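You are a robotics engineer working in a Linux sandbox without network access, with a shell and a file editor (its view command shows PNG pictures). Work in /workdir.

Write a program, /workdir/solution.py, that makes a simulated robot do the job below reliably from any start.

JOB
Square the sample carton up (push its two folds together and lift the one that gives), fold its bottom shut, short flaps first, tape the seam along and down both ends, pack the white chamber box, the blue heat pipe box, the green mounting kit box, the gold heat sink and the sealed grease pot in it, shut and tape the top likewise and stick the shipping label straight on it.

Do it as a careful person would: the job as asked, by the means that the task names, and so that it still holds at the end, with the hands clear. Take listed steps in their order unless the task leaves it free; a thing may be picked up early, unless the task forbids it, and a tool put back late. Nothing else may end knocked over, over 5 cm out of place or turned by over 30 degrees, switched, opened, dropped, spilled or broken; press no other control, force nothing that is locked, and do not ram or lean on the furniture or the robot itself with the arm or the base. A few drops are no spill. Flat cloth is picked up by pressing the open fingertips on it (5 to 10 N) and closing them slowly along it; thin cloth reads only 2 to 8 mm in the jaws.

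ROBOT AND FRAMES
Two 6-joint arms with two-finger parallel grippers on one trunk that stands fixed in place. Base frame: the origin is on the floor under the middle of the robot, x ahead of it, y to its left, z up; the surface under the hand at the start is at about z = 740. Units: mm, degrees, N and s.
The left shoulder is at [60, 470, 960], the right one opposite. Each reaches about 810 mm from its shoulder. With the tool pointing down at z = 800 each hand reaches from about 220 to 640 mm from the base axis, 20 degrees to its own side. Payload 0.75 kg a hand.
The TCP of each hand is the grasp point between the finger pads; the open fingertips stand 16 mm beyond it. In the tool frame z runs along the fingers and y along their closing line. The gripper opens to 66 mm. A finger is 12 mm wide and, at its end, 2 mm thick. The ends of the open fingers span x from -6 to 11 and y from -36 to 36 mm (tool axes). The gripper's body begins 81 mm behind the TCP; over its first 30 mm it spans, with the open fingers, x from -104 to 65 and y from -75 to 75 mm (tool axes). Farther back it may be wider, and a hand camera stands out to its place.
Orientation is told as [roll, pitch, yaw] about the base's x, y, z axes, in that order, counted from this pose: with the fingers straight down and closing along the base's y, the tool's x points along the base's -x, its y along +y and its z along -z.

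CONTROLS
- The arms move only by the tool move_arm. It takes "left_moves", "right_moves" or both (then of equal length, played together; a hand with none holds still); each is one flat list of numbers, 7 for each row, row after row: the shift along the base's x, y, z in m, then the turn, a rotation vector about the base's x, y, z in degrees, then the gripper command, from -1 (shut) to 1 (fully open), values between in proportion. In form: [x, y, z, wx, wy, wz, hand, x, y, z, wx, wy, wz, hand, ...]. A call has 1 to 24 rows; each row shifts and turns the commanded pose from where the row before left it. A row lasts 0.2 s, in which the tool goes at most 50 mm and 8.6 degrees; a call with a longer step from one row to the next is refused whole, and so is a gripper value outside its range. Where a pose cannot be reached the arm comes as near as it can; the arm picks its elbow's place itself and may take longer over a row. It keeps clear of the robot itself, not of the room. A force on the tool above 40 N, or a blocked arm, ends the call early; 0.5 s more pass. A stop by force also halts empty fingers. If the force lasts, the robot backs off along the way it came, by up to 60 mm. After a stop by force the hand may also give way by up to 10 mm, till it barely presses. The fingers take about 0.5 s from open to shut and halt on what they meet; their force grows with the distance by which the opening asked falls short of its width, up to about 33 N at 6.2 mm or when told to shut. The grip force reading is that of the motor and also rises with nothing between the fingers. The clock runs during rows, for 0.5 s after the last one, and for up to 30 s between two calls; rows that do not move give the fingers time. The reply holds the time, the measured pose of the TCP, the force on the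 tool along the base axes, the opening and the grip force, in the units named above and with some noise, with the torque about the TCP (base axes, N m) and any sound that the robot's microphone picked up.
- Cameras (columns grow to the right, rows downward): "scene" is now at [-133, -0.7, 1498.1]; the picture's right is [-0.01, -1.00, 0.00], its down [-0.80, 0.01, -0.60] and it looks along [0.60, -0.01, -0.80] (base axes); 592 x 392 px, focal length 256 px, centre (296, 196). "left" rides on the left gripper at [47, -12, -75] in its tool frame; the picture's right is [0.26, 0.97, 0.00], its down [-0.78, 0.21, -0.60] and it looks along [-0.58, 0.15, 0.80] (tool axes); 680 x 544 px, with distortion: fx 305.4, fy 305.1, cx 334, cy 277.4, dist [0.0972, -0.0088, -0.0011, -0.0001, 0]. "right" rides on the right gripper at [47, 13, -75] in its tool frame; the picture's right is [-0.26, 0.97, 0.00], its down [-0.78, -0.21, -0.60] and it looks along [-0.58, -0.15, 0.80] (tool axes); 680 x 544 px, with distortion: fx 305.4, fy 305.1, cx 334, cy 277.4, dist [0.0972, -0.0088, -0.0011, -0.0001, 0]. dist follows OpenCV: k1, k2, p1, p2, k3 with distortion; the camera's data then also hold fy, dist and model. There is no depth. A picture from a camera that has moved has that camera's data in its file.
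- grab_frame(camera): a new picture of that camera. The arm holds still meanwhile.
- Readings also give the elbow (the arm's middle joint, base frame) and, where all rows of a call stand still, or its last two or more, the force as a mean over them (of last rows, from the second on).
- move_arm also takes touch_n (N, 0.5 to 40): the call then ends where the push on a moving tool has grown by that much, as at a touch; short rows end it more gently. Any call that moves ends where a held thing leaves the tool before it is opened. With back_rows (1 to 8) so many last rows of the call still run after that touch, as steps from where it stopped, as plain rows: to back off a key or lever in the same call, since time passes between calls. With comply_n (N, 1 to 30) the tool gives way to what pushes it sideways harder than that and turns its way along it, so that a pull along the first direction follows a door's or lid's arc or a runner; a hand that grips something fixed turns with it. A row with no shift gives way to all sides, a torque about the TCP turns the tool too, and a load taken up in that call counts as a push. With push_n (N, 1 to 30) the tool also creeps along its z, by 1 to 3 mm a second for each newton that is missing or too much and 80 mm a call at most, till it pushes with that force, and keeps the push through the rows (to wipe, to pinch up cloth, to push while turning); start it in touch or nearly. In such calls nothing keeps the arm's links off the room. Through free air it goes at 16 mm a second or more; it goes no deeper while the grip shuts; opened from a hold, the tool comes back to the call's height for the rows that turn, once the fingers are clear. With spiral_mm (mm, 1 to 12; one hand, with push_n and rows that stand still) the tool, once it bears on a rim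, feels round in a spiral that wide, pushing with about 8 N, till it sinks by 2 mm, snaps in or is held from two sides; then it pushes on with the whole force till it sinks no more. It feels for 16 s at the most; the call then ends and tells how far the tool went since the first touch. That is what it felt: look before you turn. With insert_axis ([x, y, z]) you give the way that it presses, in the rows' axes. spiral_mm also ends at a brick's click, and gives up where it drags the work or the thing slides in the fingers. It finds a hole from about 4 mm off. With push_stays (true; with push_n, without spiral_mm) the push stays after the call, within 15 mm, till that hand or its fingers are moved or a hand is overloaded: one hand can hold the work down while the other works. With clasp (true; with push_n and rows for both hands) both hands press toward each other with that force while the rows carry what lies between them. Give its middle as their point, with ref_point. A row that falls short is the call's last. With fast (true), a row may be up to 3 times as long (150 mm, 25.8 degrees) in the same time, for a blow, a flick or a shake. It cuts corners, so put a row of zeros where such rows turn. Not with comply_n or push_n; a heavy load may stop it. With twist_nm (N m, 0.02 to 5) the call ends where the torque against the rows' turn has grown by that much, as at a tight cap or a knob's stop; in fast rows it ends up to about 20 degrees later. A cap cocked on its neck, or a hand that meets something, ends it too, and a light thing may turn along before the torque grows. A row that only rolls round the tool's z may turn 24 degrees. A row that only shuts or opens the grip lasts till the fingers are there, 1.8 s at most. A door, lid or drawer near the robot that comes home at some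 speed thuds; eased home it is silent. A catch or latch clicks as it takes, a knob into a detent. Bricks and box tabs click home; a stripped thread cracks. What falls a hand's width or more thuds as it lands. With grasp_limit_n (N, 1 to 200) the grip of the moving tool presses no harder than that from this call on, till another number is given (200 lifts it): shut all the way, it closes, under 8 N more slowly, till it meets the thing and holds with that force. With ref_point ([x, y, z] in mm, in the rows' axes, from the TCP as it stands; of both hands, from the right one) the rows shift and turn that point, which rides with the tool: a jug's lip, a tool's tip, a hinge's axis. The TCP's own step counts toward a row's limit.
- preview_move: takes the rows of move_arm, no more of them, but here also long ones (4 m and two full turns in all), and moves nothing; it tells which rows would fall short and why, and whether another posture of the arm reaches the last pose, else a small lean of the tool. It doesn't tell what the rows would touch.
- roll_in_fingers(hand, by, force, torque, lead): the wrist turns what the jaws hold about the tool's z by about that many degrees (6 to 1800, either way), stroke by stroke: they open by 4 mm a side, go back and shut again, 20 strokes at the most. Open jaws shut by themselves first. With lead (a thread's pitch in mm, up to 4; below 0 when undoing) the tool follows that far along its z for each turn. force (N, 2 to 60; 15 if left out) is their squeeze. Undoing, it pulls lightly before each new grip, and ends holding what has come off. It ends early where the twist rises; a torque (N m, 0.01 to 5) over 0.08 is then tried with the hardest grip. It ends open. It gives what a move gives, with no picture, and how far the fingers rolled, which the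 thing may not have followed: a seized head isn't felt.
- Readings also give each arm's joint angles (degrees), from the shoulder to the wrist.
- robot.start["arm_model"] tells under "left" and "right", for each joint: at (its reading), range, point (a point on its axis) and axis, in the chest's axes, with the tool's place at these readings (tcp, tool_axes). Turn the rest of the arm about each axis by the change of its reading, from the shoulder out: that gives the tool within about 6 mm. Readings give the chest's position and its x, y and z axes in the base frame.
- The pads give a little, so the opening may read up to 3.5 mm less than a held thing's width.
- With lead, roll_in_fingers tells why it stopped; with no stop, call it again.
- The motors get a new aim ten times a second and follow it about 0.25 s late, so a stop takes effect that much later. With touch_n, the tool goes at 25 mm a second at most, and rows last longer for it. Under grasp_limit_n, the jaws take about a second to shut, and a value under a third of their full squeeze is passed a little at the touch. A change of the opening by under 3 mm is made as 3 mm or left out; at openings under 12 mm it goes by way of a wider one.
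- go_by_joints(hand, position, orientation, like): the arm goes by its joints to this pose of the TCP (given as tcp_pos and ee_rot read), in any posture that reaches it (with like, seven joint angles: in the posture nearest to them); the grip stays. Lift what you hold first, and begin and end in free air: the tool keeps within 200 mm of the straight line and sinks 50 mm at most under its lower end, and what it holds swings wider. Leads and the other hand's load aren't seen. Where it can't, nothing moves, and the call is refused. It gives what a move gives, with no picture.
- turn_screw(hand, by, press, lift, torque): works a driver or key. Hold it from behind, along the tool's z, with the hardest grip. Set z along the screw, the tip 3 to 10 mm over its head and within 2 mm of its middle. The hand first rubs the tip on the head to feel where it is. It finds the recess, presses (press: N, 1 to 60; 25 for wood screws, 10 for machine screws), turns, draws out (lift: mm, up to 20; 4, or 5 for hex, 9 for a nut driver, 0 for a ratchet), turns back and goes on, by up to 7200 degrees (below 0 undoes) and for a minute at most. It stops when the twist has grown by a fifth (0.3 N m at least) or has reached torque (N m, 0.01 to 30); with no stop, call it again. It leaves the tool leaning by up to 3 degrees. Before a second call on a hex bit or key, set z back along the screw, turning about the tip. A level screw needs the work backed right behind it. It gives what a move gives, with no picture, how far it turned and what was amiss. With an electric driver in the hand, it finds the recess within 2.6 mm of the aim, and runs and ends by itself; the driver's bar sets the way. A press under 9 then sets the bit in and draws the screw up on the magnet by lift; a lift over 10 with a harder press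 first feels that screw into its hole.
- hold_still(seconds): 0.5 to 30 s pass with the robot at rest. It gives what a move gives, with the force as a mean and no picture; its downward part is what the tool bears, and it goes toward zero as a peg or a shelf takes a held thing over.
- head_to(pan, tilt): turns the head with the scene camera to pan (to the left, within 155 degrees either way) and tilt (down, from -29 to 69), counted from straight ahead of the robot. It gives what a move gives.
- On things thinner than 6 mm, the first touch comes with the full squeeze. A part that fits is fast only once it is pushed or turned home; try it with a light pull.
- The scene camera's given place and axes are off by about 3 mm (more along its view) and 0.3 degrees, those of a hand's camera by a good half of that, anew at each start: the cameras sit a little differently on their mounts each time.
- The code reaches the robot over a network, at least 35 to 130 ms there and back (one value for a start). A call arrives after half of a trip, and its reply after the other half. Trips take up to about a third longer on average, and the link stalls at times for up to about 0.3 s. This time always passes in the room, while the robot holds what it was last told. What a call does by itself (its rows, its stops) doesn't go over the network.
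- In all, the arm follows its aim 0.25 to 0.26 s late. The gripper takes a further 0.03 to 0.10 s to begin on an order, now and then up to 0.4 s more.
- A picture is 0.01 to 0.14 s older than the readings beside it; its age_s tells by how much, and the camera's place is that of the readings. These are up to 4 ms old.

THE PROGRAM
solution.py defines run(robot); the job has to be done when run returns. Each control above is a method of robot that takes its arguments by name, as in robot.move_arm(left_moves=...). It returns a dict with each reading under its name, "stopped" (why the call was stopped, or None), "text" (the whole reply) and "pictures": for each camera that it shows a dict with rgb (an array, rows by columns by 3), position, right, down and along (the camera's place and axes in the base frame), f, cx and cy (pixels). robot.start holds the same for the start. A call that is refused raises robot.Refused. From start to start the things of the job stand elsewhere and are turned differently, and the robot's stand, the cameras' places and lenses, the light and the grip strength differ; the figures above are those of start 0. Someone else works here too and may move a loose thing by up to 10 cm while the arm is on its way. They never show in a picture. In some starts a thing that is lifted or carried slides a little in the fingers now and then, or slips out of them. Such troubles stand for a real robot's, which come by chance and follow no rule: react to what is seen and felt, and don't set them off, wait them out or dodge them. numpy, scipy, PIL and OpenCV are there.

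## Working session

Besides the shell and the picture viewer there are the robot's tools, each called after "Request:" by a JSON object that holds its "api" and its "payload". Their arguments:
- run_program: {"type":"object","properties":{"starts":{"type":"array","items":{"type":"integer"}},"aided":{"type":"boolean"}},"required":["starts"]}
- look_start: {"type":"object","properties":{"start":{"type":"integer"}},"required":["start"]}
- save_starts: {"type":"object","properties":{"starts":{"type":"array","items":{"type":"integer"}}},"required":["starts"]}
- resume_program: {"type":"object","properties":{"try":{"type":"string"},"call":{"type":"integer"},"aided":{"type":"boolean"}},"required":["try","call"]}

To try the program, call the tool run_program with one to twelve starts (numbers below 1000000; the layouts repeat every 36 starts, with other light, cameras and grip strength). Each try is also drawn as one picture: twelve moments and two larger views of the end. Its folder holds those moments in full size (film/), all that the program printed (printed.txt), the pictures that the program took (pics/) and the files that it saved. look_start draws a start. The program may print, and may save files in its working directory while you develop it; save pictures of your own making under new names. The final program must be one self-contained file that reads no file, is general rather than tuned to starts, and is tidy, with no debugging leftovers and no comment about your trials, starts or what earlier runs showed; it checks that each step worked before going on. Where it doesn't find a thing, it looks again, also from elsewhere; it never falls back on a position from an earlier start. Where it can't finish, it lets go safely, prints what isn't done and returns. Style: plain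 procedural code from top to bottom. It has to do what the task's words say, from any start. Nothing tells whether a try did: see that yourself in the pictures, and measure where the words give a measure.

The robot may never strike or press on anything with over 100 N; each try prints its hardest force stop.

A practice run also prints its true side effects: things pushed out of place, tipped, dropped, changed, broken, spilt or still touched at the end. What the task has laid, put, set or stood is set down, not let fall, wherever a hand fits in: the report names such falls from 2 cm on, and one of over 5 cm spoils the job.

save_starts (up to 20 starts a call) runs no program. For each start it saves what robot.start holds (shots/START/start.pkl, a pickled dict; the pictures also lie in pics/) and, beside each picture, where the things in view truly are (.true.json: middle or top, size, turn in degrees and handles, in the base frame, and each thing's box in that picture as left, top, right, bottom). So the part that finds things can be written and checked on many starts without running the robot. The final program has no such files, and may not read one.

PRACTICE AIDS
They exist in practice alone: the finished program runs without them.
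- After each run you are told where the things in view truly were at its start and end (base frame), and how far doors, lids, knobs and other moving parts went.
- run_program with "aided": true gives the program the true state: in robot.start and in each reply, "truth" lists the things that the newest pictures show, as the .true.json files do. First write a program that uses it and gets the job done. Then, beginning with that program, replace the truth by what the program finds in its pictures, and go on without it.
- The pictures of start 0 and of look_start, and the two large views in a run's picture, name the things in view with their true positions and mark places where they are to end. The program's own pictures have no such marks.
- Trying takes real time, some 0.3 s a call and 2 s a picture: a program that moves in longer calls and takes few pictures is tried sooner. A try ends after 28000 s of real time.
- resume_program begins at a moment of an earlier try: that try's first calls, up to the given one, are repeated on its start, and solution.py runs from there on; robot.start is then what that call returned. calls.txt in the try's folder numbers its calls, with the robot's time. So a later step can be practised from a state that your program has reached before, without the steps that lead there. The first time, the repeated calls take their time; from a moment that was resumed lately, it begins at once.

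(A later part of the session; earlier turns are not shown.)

```bash
cd /workdir && ls runs/036_start0 runs/038_start1 | tr '\n' ' '; grep -n "aside" runs/036_start0/*.py fin_bak2/*.py 2>/dev/null | grep -v set_aside | cut -c1-260; cat dev/t20.py; cat dev/fv.py
```

```text
runs/036_start0: calls.pkl calls.txt ck_clear_table.pkl ck_fold_long.pkl ck_fold_out.pkl ck_fold_short.pkl ck_pack.pkl ck_shut_top.pkl ck_square_up.pkl ck_stand_up.pkl ck_steer.pkl ck_stick_label.pkl ck_survey.pkl ck_tape_bottom.pkl ck_tape_top.pkl ck_turn_over.pkl film film.png log.txt pics printed.txt solution.py  runs/038_start1: calls.pkl calls.txt ck_clear_table.pkl ck_fold_long.pkl ck_fold_short.pkl ck_square_up.pkl ck_stand_up.pkl ck_steer.pkl ck_survey.pkl ck_tape_bottom.pkl film film.png log.txt pics printed.txt solution.py runs/036_start0/solution.py:896:def move_aside(name, keep_out):
runs/036_start0/solution.py:912:    move = move_aside(name, keep_out)
runs/036_start0/solution.py:954:    """Sets aside every good that is in the carton's way, and those that will be awkward to reach once it stands."""
runs/036_start0/solution.py:958:        names = names or [name for name in SIZES if move_into(name, S['things'][name][0], upright(*S['pack at']))[0] < 0 and move_aside(name, keep_out)[0] > 0]
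runs/036_start0/solution.py:1013:    place, tool, jaw = holding(p + R @ A(x, S['aside'], TOP + z) - gun @ ROLLER, gun)
runs/036_start0/solution.py:1057:    S['aside'] += 12; roll([(x, z, 28), (x, z + 2, lowest(x, z + 2))])
runs/036_start0/solution.py:1067:    p, R, _ = S['carton']; S['aside'] = -5
fin_bak2/6_goods.py:73:def move_aside(name, keep_out):
fin_bak2/6_goods.py:89:    move = move_aside(name, keep_out)
fin_bak2/6_goods.py:120:    """Sets aside every good that is in the carton's way, and those that will be awkward to reach once it stands."""
fin_bak2/6_goods.py:124:        names = names or [name for name in SIZES if move_into(name, S['things'][name][0], upright(*S['pack at']))[0] < 0 and move_aside(name, keep_out)[0] > 0]
exec(open('/workdir/dev/fv.py').read())
"""lateral error split: lag / pivot / rest, at phases"""
rows={}
for pat in sys.argv[1:]:
  for run in sorted(glob.glob(f'/workdir/runs/{pat}'),key=lambda s:int(s.split('t')[-1])):
    C=calls(run.split('/')[-1]); out=[]; seen=set()
    for i,(name,kw,r,st,who) in enumerate(C):
        if name!='grab_frame': last=r
        if st['gun held'] is None or i+1>=len(C): continue
        T={t['name']:t for t in r.get('truth',[])}; g=T.get('red tape gun'); c=T.get('sample carton'); cp,cR,_=st['carton']
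        if not g: continue
        held=C[i+1][3]['gun held'] if name=='grab_frame' else st['gun held']
        if held is None: continue
        m,G=gun_in_tool(held); q=jo(last,'right')+st['offset']['right']; tp,tR=fk('right',q); gR=tR@G
        u=A(*g['handles'][0])-g['centre']; piv=np.degrees(np.arcsin(gR[:,2]@u/np.linalg.norm(u)))
        if name=='grab_frame':
            if 'measure_gun' in who: seen=set(); out.append(f'\n  {i+1} m{held[2]:.0f}/{piv:.0f}')
            continue
        if not who.startswith('roll'): continue
        u=cR.T@u; rise=np.degrees(np.arctan2(u[2],-u[0]))+10.8; Gt=A((0,1,0),(0,0,-1),(-1,0,0))@Rz(90-rise)
        cc=min((A(*c['centre'])+k*86*cR[:,1] for k in (-1,1)),key=lambda v:np.linalg.norm(v-cp)) if c else cp
        p=cR.T@(A(*g['centre'])-cc)+Gt@ROLLER-A(0,1.5*u[1],TOP); n=len(kw['right_moves'])//7
        def y(q): a,R=fk('right',q); return (cR.T@(a+R@(m+G@ROLLER)-cp))[1]
        ph='air' if p[0]>150 and p[2]<-50 else 'far' if n>=5 and p[0]>125 and rise>98 else 'top' if 'up_far' in who and p[0]<115 and p[2]>0 and n>6 else 'end' if who.startswith('roll<along') and p[0]<-90 else 'off' if who.startswith('roll<down') and 'off' not in seen else 'near' if who.startswith('roll<down') and n>=6 and p[2]<-35 else None
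        if ph and ph not in seen:
            seen.add(ph); a,b=y(st['goal']['right']),y(q); pv=np.radians(piv)*190; v=(p[1]-a,b-a,pv,p[1]-b-pv); out.append(f'{ph} {v[0]:.0f}={v[1]:.0f}+{v[2]:.0f}+{v[3]:.0f}'.replace('+-','-'))
            if abs(v[0])<36: rows.setdefault((ph,cp[2]<800),[]).append(v)
    if out: print(run[-11:].strip('/'),' | '.join(out))
for k,v in rows.items(): print(k,len(v),np.mean(v,0).round(1),np.std(v,0).round(1))
"""offline helpers for the final code"""
import json,glob,re,sys,pickle,time,os
for f in sorted(glob.glob('/workdir/fin/[1-9]_*.py')): exec(compile(open(f).read(),f,'exec'))
np.set_printoptions(suppress=True,linewidth=200,precision=1); cv2.setNumThreads(1)
def load(f):
    j=json.load(open(f[:-4]+'.json')); j['rgb']=cv2.imread(f)[:,:,::-1]; return camera_of(j)
def truth(st):
    return {t['name']:t for c in ('scene','left','right') for t in json.load(open(f'/workdir/shots/{st%36}/pics/000_{c}.true.json'))['things']}
def sheet(name,ims,cols):
    ims=[np.clip(i,0,255).astype(np.uint8) for i in ims]; h=max(i.shape[0] for i in ims); w=max(i.shape[1] for i in ims)
    ims=[cv2.copyMakeBorder(i,0,h-i.shape[0],0,w-i.shape[1],0) for i in ims]
    while len(ims)%cols: ims.append(ims[0]*0)
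    cv2.imwrite(f'/workdir/v/{name}.png',np.vstack([np.hstack(ims[i:i+cols]) for i in range(0,len(ims),cols)]))
def calls(run): return pickle.load(open(f'/workdir/runs/{run}/calls.pkl','rb'))
def jo(r,h): return np.array(r[h+'_joint angles'],float)[[0,1,3,4,5,6]]*A(SIDE[h],1,1,SIDE[h],1,SIDE[h])
def run_cams(run):
    fs=[f for f in sorted(glob.glob(f'/workdir/runs/{run}/pics/*.png')) if not f.split('/')[-1].startswith('000')]
    C=calls(run); out=[]; last=None; n=sum(c[0]=='grab_frame' for c in C); fs=fs[len(fs)-n:]
    for i,(name,kw,r,st,*_) in enumerate(C):
        if name!='grab_frame': last=r; continue
        f=fs[len(out)]; h=kw['camera']; raw=load(f); raw.update(name=h,file=f,truth={t['name']:t for t in r.get('truth',[])},reply=last,state=st); p,R=raw['p'],raw['R']; raw['told']=p,R
        if h!='scene' and last is not None:
            raw['q']=jo(last,h); t,T=fk(h,raw['q']); raw['mount']=(T.T@(p-t),T.T@R); t,T=fk(h,raw['q']+st['offset'][h]); p,R=t+T@raw['mount'][0],T@raw['mount'][1]
        fix=st['fix'][h]; out.append(dict(raw,p=p+R@fix[:3],R=R@turn_by(fix[3:])))
    return out
def draw(cam,boards,sc=1,reach=3,im=None):
    im=cv2.resize(cam['rgb'][:,:,::-1],None,fx=sc,fy=sc) if im is None else im
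    m,uv,n=outline(cam,boards,edge_marks(boards,8))
    if len(m):
        ok,s=card_edges(cam,uv,n,reach)
        for u,o in zip(uv,ok): cv2.circle(im,tuple(np.round((u+0.5)*sc-0.5).astype(int)),1,(0,255,0) if o else (0,0,255),-1)
    return im
```

```bash
cd /workdir && cat fin/1_*.py fin/3_*.py
```

```text
import re
from itertools import product
import cv2
import numpy as np
from scipy.ndimage import map_coordinates
from scipy.optimize import least_squares
from scipy.spatial.transform import Rotation
HANDS = ('left', 'right')
SIDE = {'left': -1.0, 'right': 1.0}
DOWN = np.diag([-1.0, 1.0, -1.0])
UP = np.array([0.0, 0.0, 1.0])
LIMITS = np.array([[-175, 175], [-104, 70], [2, 178], [-175, 175], [-105, 126], [-175, 175]], float)
TABLE = 740.0
LONG, WIDE, CARD, FLAP = 240.0, 170.0, 3.9, 86.3
HALF = (50.7, 46.8, 50.7, 46.8)
TOP, END = HALF[0] + CARD / 2, (LONG + CARD) / 2
S = {}
class Trouble(Exception):
    """A step did not work."""
def need(condition, complaint):
    if not condition: raise Trouble(complaint)
def A(*values): return np.array(values, float)
def unit(v): return np.asarray(v, float) / np.linalg.norm(v)
def cos(degrees): return np.cos(np.radians(degrees))
def sin(degrees): return np.sin(np.radians(degrees))
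def wrap(angle, period=360): return (angle + period / 2) % period - period / 2
def Rx(a): return A((1, 0, 0), (0, cos(a), -sin(a)), (0, sin(a), cos(a)))
def Ry(a): return A((cos(a), 0, sin(a)), (0, 1, 0), (-sin(a), 0, cos(a)))
def Rz(a): return A((cos(a), -sin(a), 0), (sin(a), cos(a), 0), (0, 0, 1))
def turn_by(vector): return cv2.Rodrigues(np.radians(np.asarray(vector, float)))[0]
def turn_of(R): return np.degrees(Rotation.from_matrix(R).as_rotvec())
def yaw_of(R): return np.degrees(np.arctan2(R[1, 0], R[0, 0]))
def rot_of(rpy): return Rotation.from_euler('xyz', rpy, degrees=True).as_matrix() @ DOWN
def rpy_of(R): return Rotation.from_matrix(R @ DOWN).as_euler('xyz', degrees=True)
def frame(z, y=None, x=None):
    """The axes that have this z, and their y or x as near as can be to the given one."""
    z = unit(z)
    if y is None: y = np.cross(z, x)
    y = unit(y - z * (y @ z))
    return np.column_stack([np.cross(y, z), y, z])
def other(h): return HANDS[h == 'left']
def shoulder(h): return A(60, -470 * SIDE[h], 960)
def chain(h, q):
    """The tool's place and axes at joint angles q, and a point on each joint's axis with that axis."""
    R1 = Rz(q[0]); R2 = R1 @ Ry(q[1]); R3 = R2 @ Ry(q[2]); R4 = R3 @ Rz(q[3]); R5 = R4 @ Ry(q[4]); R6 = R5 @ Rz(q[5])
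    base = shoulder(h); elbow = base + R2 @ A(59.55, 0, 300); wrist = elbow + 300 * R3[:, 2]
    axes = A(R1[:, 2], R2[:, 1], R3[:, 1], R4[:, 2], R5[:, 1], R6[:, 2])
    return wrist + 199.7 * R6[:, 2], R6, A(base, base, elbow, elbow, wrist, wrist), axes
def fk(h, q): return chain(h, q)[:2]
def ik(h, pose, bend=1, margin=1.0):
    """Joint angles for a pose with the wrist bent the given way (1 or -1), or None."""
    p, R = pose[:2]; wrist = p - 199.7 * R[:, 2] - shoulder(h)
    upper, crook = np.hypot(59.55, 300), np.arctan2(59.55, 300)
    c = (wrist @ wrist - upper ** 2 - 300 ** 2) / (600 * upper)
    if abs(c) > 0.995: return None
    elbow = np.arccos(c)
    lift = np.arctan2(np.hypot(*wrist[:2]), wrist[2]) - np.arctan2(300 * np.sin(elbow), upper + 300 * c) - crook
    arm = np.degrees([np.arctan2(wrist[1], wrist[0]), lift, elbow + crook])
    M = (Rz(arm[0]) @ Ry(arm[1] + arm[2])).T @ R
    roll, spin = np.arctan2(bend * M[1, 2], bend * M[0, 2]), np.arctan2(bend * M[2, 1], -bend * M[2, 0])
    q = np.concatenate([arm, np.degrees([roll, bend * np.arccos(np.clip(M[2, 2], -1, 1)), spin])])
    return q if np.all(q > LIMITS[:, 0] + margin) and np.all(q < LIMITS[:, 1] - margin) else None
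def block(low, high): return (A(*low) + A(*high)) / 2, np.eye(3), (A(*high) - A(*low)) / 2
def placed(boxes, p, R): return [(p + R @ middle, R @ axes, half) for middle, axes, half in boxes]
def grown(boxes, by): return [(middle, axes, half + by) for middle, axes, half in boxes]
def corners(half, middle=(0, 0, 0)): return A(*middle) + np.array([(x, y, z) for x in (-1, 1) for y in (-1, 1) for z in (-1, 1)]) * half
def ring(x, y, z, radius): return np.array([(x + radius * cos(t), y + radius * sin(t), z) for t in range(0, 360, 15)])
def box_gap(points, boxes):
    """How far each point lies outside the nearest box. A box is (middle, axes, half sizes)."""
    middle, axes, half = (np.array(v) for v in zip(*boxes))
    d = np.abs((points.reshape(1, -1, 3) - middle[:, None]) @ axes) - half[:, None]
    return (np.linalg.norm(np.maximum(d, 0), axis=-1) + np.minimum(d.max(-1), 0)).min(0).reshape(points.shape[:-1])
def first_hit(boxes, origin, ways):
    """How many lengths each ray goes till it meets a box."""
    middle, axes, half = (np.array(v) for v in zip(*boxes))
    start = np.einsum('bij,bi->bj', axes, origin - middle)[:, None]; way = ways @ axes; way[np.abs(way) < 1e-9] = 1e-9
    one, two = (-half[:, None] - start) / way, (half[:, None] - start) / way
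    enter, leave = np.minimum(one, two).max(2), np.maximum(one, two).min(2)
    return np.where((enter <= leave) & (enter > 0), enter, np.inf).min(0)
def carton_boards(angle, lower=0, long=(0, 0), short=(0, 0)):
    """Walls and flaps as boxes, with x along the first long wall and z along the tube.

    angle is that between the walls; lower, long and short tell how far the flaps at -z and at +z are folded in.
    """
    u = A(cos(angle), sin(angle), 0); x = A(1, 0, 0); lift = A(0, CARD * max(0.0, u[0]) / 2, 0); boards = []
    walls = ((x, -u * WIDE / 2 - lift, LONG, long[0]), (u, x * LONG / 2 - lift, WIDE, short[0]), (-x, u * WIDE / 2 + lift, LONG, long[1]), (-u, -x * LONG / 2 + lift, WIDE, short[1]))
    for (along, middle, length, upper), half in zip(walls, HALF):
        inward = np.cross(UP, along)
        boards.append((middle, np.column_stack([along, inward, UP]), A(length / 2 + CARD / 2 * (angle > 30), CARD / 2, half)))
        for end, fold in ((-UP, lower), (UP, upper)):
            out = end * cos(fold) + inward * sin(fold)
            boards.append((middle + end * half + out * FLAP / 2, np.column_stack([along, np.cross(out, along), out]), A(length / 2 - CARD, CARD / 2, FLAP / 2)))
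    return boards
def lying(x, y, yaw, angle=2):
    """A carton is (middle, axes, angle between its walls). This one lies on a long wall, its bottom towards the robot."""
    return A(x, y, TABLE + CARD / 2 * (1 + max(0, cos(angle))) + WIDE / 2 * sin(angle)), Rz(yaw) @ Rx(90), angle
def standing(x, y, yaw, angle=90, up=0):
    """The carton on the edges of its top flaps."""
    return A(x, y, TABLE + FLAP + HALF[0] + up), Rz(yaw), angle
def upright(x, y, yaw, angle=90):
    """The carton on its taped bottom."""
    return A(x, y, TABLE + TOP), Rz(yaw), angle
def shape(carton, long=(0, 0), short=(0, 0)):
    on_bottom = carton[1][2, 2] > 0.9 and carton[0][2] < TABLE + FLAP
    return placed(carton_boards(carton[2], 90 * on_bottom, long, short), *carton[:2])
PARKED = {h: A(SIDE[h] * 20, -25, 115, 0, 75, SIDE[h] * 20) for h in HANDS}
HAND_BALLS = A(*[(x, y, -96, 19) for x in (-11, 11) for y in (-62, -31, 0, 31, 62)], (-86, 0, -113, 27), (-60, 0, -112, 22), (-35, 0, -112, 20), (47, -10, -90, 21), (47, 10, -90, 21), (0, 0, -130, 37), (0, 0, -165, 37), (0, 0, -200, 37))
FINGER_BALLS = A((2.5, 2, 10, 6.5), (2.5, 4, -2, 8), (2.5, 6, -16, 10), (2.5, 8, -34, 13), (2.5, 12, -57, 18))
ROOM = {'table': [block((-400, -900, 600), (1400, 900, TABLE))], 'robot': [block((-420, -640, 700), (177, 640, 833)), block((-300, -60, 800), (-110, 60, 1600))]}
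def mirrored(h): return A(SIDE[h], 1, 1, SIDE[h], 1, SIDE[h])
def read_joints(h): return np.delete(A(*S['reply'][h + '_joint angles']), 2) * mirrored(h)
def joints(h): return read_joints(h) + S['offset'][h]
def width(h): return float(S['reply'][h + '_width'])
def goal(h): return fk(h, S['goal'][h])
def lag(h):
    """How far the hand is from where it was sent."""
    read = A(*S['reply'][h + '_tcp_pos'])
    return read + fk(h, joints(h))[0] - fk(h, read_joints(h))[0] - goal(h)[0]
def carry(h, middle=A(0, 0, 0), kg=0, balls=np.zeros((0, 4))):
    """Notes what a hand holds, in the tool's frame; with only h, that it is empty."""
    S['load'][h], S['held'][h] = (middle, kg), balls
def aim_for(h, q, way):
    """The pose to command so that the soft joints come to rest at q after turning the given way."""
    p, R, at, axes = chain(h, q); base, elbow, wrist = at[::2]; torque = np.zeros(6); load, kg = S['load'][h]
    masses = ((2, (base + elbow) / 2, 0.8), (3, elbow + 0.35 * (wrist - elbow), 0.32), (4, elbow + 0.85 * (wrist - elbow), 0.42), (6, p - R @ A(-10, 0, 125), 0.85), (6, p + R @ load, kg))
    for n, middle, mass in masses: torque[:n] += (np.cross((middle - at[:n]) / 1000, -9.81 * mass * UP) * axes[:n]).sum(1)
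    sag = A(0, 0.177, 0.05, 0.17, 0.5, 0) * torque; friction = A(0.22, 0.68 + 0.074 * abs(torque[1]), 0.52, 0.3, 0.3, 0.22)
    p, R = fk(h, q - S['offset'][h] - sag + way * friction)
    return p + S['trim'][h], R
def take_stock(h):
    """After a stop the command lies about where the arm is."""
    S['goal'][h], S['way'][h], S['trim'][h] = joints(h), np.zeros(6), np.zeros(3)
    S['aim'][h] = aim_for(h, S['goal'][h], 0); S['unsure'].add(h)
def jump(h, q):
    """Goes by the joints, also into the wrist's other posture, and so knows the command exactly."""
    S['trim'][h] = np.zeros(3); way = np.sign(q - S['goal'][h]); p, R = aim_for(h, q, way)
    like = np.insert((q - S['offset'][h]) * mirrored(h), 2, 0)
    S['reply'] = S['robot'].go_by_joints(hand=h, position=p.tolist(), orientation=rpy_of(R).tolist(), like=like.tolist())
    S['goal'][h], S['way'][h], S['aim'][h] = q, way, (p, R); S['unsure'].discard(h)
    if S['reply']['stopped']: take_stock(h); raise Trouble(S['reply']['stopped'])
def send(paths, pace):
    """Plays paths of (joint angles, jaw opening), at most pace mm a row. Tells at which entry it was stopped, or None."""
    rows = {h: [] for h in paths}; entry = []
    for i in range(max(len(path) for path in paths.values())):
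        steps = {}
        for h, path in paths.items():
            q, jaw = path[min(i, len(path) - 1)]; change = q - S['goal'][h]
            S['way'][h] = np.where(np.abs(change) > 0.03, np.sign(change), S['way'][h]); S['goal'][h] = q
            if jaw is not None: S['jaw'][h] = jaw
            old, new = S['aim'][h], aim_for(h, q, S['way'][h]); S['aim'][h] = new
            steps[h] = new[0] - old[0], turn_of(new[1] @ old[1].T)
        parts = int(max(max(np.linalg.norm(shift) / pace, np.linalg.norm(turn) / min(8.55, pace / 2.5)) for shift, turn in steps.values())) + 1
        for h, (shift, turn) in steps.items(): rows[h] += [[*shift / parts / 1000, *turn / parts, np.clip(S['jaw'][h] / 33 - 1, -1, 1)]] * parts
        entry += [i] * parts
    for first in range(0, len(entry), 24):
        S['reply'] = S['robot'].move_arm(**{h + '_moves': [float(v) for row in rows[h][first:first + 24] for v in row] for h in rows})
        S['sounds'] += re.findall(r'\b(rip|snap)\b', S['reply']['text'])
        if S['reply']['stopped'] or 'out of reach' in S['reply']['text']:
            for h in HANDS if 'other arm' in S['reply']['text'] else paths: take_stock(h)
            row = re.search(r'row (\d+)', S['reply']['stopped'] or '')
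            return entry[min(first + (int(row[1]) - 1 if row else 23), len(entry) - 1)]
    return None
def play(paths, pace=49.5):
    """Plays the paths; after a stop, which the joints' friction alone can cause, it goes on once more, slowly."""
    stop = send(paths, pace)
    if stop is not None and not ('left the tool' in S['reply']['text'] and any(len(S['held'][h]) for h in paths)):
        stop = send({h: path[min(stop, len(path) - 1):] for h, path in paths.items()}, min(pace, 9))
    need(stop is None, S['reply']['stopped'] or 'a pose was out of reach')
def solve(h, pose):
    q = ik(h, pose, np.sign(S['goal'][h][4]))
    need(q is not None, f'the {h} hand cannot reach {np.round(pose[0])}')
    return q
def track(pace=49.5, **ways):
    """Leads the hands through their poses. A pose is (place, axes, jaw opening or None)."""
    paths = {h: [(solve(h, pose), pose[2]) for pose in poses] for h, poses in ways.items()}
    for h, path in paths.items():
        need(np.abs(np.diff([S['goal'][h]] + [q for q, _ in path], axis=0)).max() < 50, f'the {h} wrist would have to turn over')
    play(paths, pace)
def line(a, b, n): return [(a[0] + (b[0] - a[0]) * t, turn_by(turn_of(b[1] @ a[1].T) * t) @ a[1], b[2]) for t in np.arange(1, n + 1) / n]
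def rows_for(a, b, step): return int(max(np.linalg.norm(b[0] - a[0]) / step, np.linalg.norm(turn_of(b[1] @ a[1].T)) / min(8, step / 3))) + 1
def dense(poses, step=30): return poses[:1] + [pose for a, b in zip(poses, poses[1:]) for pose in line(a, b, rows_for(a, b, step))]
def go(step=40, wait=0, **goals):
    """Leads the hands straight to their poses."""
    n = max(rows_for(goal(h), pose, step) for h, pose in goals.items())
    track(**{h: line(goal(h), pose, n) + [pose] * wait for h, pose in goals.items()})
def jaws(wait=4, **openings): play({h: [(S['goal'][h], opening)] * wait for h, opening in openings.items()})
def rest(seconds): S['reply'] = S['robot'].hold_still(seconds=seconds)
def settle(*hands):
    """In free air: trims the command by most of what the hand has missed its goal by."""
    for h in hands: S['trim'][h] = np.clip(S['trim'][h] - 0.8 * lag(h), -8, 8)
def shifted(pose, by, jaw=None): return pose[0] + by, pose[1], pose[2] if jaw is None and len(pose) > 2 else jaw
def backed(pose, by, jaw=None): return shifted(pose, -by * pose[1][:, 2], jaw)
def at_tip(tip, R, jaw, x=2.5, y=0):
    """The pose that puts the point (x, y) of the fingertips' end at tip."""
    return tip - R @ A(x, y, 16), R, jaw
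def leaning(out, tilt):
    """The axes of a hand that points down and leans towards out, its wide side uppermost."""
    return frame(-out * sin(tilt) - UP * cos(tilt), x=out - 0.1 * UP)
def pressing(h, tip, bearing=False, spin=0):
    """The pose that puts the shut fingers' end on tip; bearing, it lies as much deeper as the arm gives under a light press."""
    inward = (shoulder(h) - tip) * A(1, 1, 0); far = np.linalg.norm(inward); depth = bearing * (1.5 + (far / 220) ** 2)
    return at_tip(tip - depth * UP, leaning(unit(inward), np.interp(far, (250, 450, 600, 760), (-10, 5, 22, 50))) @ Rz(spin), 0, 8)
def touch(**poses):
    """Lowers the hands from just above their poses till they meet something. Tells for each how far above its pose that is."""
    height = dict.fromkeys(poses, 8); free = list(poses)
    go(step=7, wait=1, **{h: shifted(poses[h], height[h] * UP) for h in free}); loose = {h: min(lag(h)[2], 2) for h in poses}
    for _ in range(8):
        for h in free: height[h] -= 3
        go(wait=1, **{h: shifted(poses[h], height[h] * UP) for h in free}); free = [h for h in free if lag(h)[2] < loose[h] + 2]
        if not free: return {h: height[h] + lag(h)[2] for h in poses}
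    raise Trouble('the fingers met nothing')
def land(depth, *hands):
    """Lowers the hands, by depth at most, till what they hold stands on something. Tells how far they were sent."""
    def borne(): return np.mean([lag(h)[2] + S['reply'][h + '_force'][2] / 4 for h in hands])
    start = {h: goal(h) for h in hands}; loose = borne(); down = 0
    while down < depth and borne() < loose + 4:
        down += 3
        if send({h: [(solve(h, shifted(start[h], -down * UP)), None)] * 2 for h in hands}, 10) is not None: break
    return down
def turns(axis, degrees):
    M = np.zeros((len(degrees), 3, 3)); i, j = (axis + 1) % 3, (axis + 2) % 3
    M[:, axis, axis] = 1; M[:, i, i] = M[:, j, j] = cos(degrees); M[:, j, i] = sin(degrees); M[:, i, j] = -sin(degrees)
    return M
def balls(h, Q, jaw=None, fingers=True):
    """Balls that cover the arm and what it holds, for each row of joint angles: their middles and radii."""
    Q = np.atleast_2d(Q); finger = FINGER_BALLS + A(0, (S['jaw'][h] if jaw is None else jaw) / 2, 0, 0)
    R2 = turns(2, Q[:, 0]) @ turns(1, Q[:, 1]); R3 = R2 @ turns(1, Q[:, 2]); R6 = R3 @ turns(2, Q[:, 3]) @ turns(1, Q[:, 4]) @ turns(2, Q[:, 5])
    elbow = shoulder(h) + R2 @ A(59.55, 0, 300); wrist = elbow + 300 * R3[:, :, 2]
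    own = np.vstack([HAND_BALLS] + [finger, finger * A(1, -1, 1, 1), S['held'][h]] * fingers)
    hand = wrist[:, None] + (own[:, :3] + 199.7 * UP) @ R6.transpose(0, 2, 1)
    arm = [elbow + (wrist - elbow) * t for t in np.linspace(0, 0.86, 7)] + [shoulder(h) + (elbow - shoulder(h)) * t for t in (0.4, 0.6, 0.8)]
    return np.concatenate([hand, np.stack(arm, 1)], 1), np.append(own[:, 3], [34] * 10)
def arms_gap(one, two): return (np.linalg.norm(one[0][:, :, None] - two[0][:, None], axis=-1) - one[1][:, None] - two[1]).min((1, 2))
def obstacles(*but): return [box for name, boxes in {**ROOM, **S['things']}.items() if name not in but for box in boxes]
def clearance(h, Q, boxes, jaw=None, fingers=True):
    middles, radii = balls(h, Q, jaw, fingers)
    return (box_gap(middles, boxes) - radii).min(1)
def route(h, end, beside, jaw):
    """Corners of a short way by the joints that keeps clear of all things and of the other arm at the angles beside."""
    start = S['goal'][h]; boxes = obstacles(); rival = balls(other(h), beside); dice = np.random.default_rng(1); weight = A(1, 1.2, 0.8, 0.4, 0.5, 0.3)
    def gaps(Q): return np.minimum(clearance(h, Q, boxes, jaw), arms_gap(balls(h, Q, jaw), rival) - 10)
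    tight = np.minimum(gaps([start, end]) - 2, 25)
    def free(a, b):
        Q = np.linspace(a, b, int(np.abs(b - a) @ weight / 2.5) + 3)
        wanted = np.minimum(*(np.minimum(25, gap + 0.8 * np.abs(Q - q) @ weight) for gap, q in zip(tight, (start, end))))
        return np.all(gaps(Q) >= wanted)
    if free(start, end): return [start, end]
    trees = [[[start]], [[end]]]
    for n in range(900):
        mine, theirs = trees[n % 2], trees[1 - n % 2]; root = mine[dice.integers(len(mine)) if n > 60 else 0]
        stray = A(SIDE[h] * -8, -22, 0, 0, 0, 0) + dice.normal(size=6) * A(16, 14, 20, 18, 18, 18)
        via = root[-1] + (theirs[0][0] - root[-1]) * dice.uniform(0, 0.7) * (n % 6 < 4) + min(1, 0.25 + n / 80) * stray * (1 if n % 6 < 4 else 0.3)
        via = np.clip(via, (-120, -70, 30, -170, -100, -170), (120, 65, 150, 170, 118, 170)); via[4] = np.sign(root[-1][4]) * max(22, abs(via[4]))
        if not free(root[-1], via): continue
        mine.append(root + [via])
        for mate in sorted(theirs, key=lambda way: np.abs(way[-1] - via) @ weight + 30 * len(way))[:3]:
            if free(via, mate[-1]): return (mine[-1] + mate[::-1])[::-1 if n % 2 else 1]
    raise Trouble(f'the {h} hand finds no free way')
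def route_path(h, end, jaw, beside):
    """The route as a path whose entries are about one row apart."""
    stops = route(h, end, beside, max(S['jaw'][h], jaw or 0)); path = []; S['trim'][h] = np.zeros(3)
    for a, b in zip(stops, stops[1:]):
        poses = [fk(h, q) for q in np.linspace(a, b, 7)]
        rows = max(max(np.linalg.norm(u[0] - v[0]) / 45, np.linalg.norm(turn_of(u[1] @ v[1].T)) / 7.8) for u, v in zip(poses, poses[1:]))
        path += [(q, jaw) for q in np.linspace(a, b, int(max(6 * rows, np.abs(b - a).max() / 12)) + 2)[1:]]
    return path + path[-1:]
def joint_paths(goals):
    """Paths on which both hands can go to their goals at the same time, or None."""
    if len(goals) < 2 or any(q[4] * S['goal'][h][4] <= 0 for h, (q, _) in goals.items()): return None
    paths = {h: route_path(h, *goals[h], PARKED[other(h)]) for h in HANDS}; rows = range(max(len(path) for path in paths.values()))
    gap = arms_gap(*(balls(h, [path[min(i, len(path) - 1)][0] for i in rows]) for h, path in paths.items()))
    return paths if gap.min() >= min(30, gap[0] - 2, gap[-1] - 2) else None
def travel_alone(h, end, jaw):
    path = route_path(h, end, jaw, S['goal'][other(h)]); bend = A(*[q[4] for q, _ in path]) * np.sign(S['goal'][h][4])
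    if bend[-1] < 0:
        first, last = np.argmax(bend < 10), np.argmax(bend < max(-12, bend[-1] + 0.01))
        if first: play({h: path[:first]})
        jump(h, path[last][0]); path = path[last:]
    play({h: path})
def travel(**goals):
    """Brings the hands through free air to their goals, given as (joint angles, jaw opening)."""
    def gap(h): return arms_gap(balls(h, goals[h][0]), balls(other(h), S['goal'][other(h)]))[0]
    paths = joint_paths(goals)
    if paths: play(paths)
    else:
        for h in sorted(goals, key=gap, reverse=True): travel_alone(h, *goals[h])
    for h in sorted(S['unsure'].intersection(goals)): jump(h, goals[h][0])
def park(*hands):
    away = [h for h in hands if np.abs(S['goal'][h] - PARKED[h]).max() > 4]
    if away: travel(**{h: (PARKED[h], None if len(S['held'][h]) else 66) for h in away})
    for h in sorted(S['unsure'].intersection(hands)): jump(h, PARKED[h])
def plan(h, poses):
    """Joint angles for all poses, in one posture of the wrist, and how many degrees of room they leave."""
    best = (None, -9)
    for bend in (1, -1):
        Q = [ik(h, pose, bend) for pose in poses]
        if any(q is None for q in Q) or np.abs(np.diff(Q, axis=0)).max(initial=0) > 90: continue
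        Q = np.array(Q); room = min((Q - LIMITS[:, 0]).min(), (LIMITS[:, 1] - Q).min(), np.abs(Q[:, 4]).min() - 8, Q[:, 2].min() - 25)
        if best[1] < min(room, 3): best = Q, room
    return best
def reach(**ways):
    """Brings each hand to the first of its poses, in a posture of the wrist that suits all of them."""
    plans = {h: plan(h, poses)[0] for h, poses in ways.items()}
    for h, Q in plans.items(): need(Q is not None, f'the {h} hand cannot follow its way from {np.round(ways[h][0][0])}')
    travel(**{h: (Q[0], ways[h][0][2]) for h, Q in plans.items()}); settle(*ways)
```

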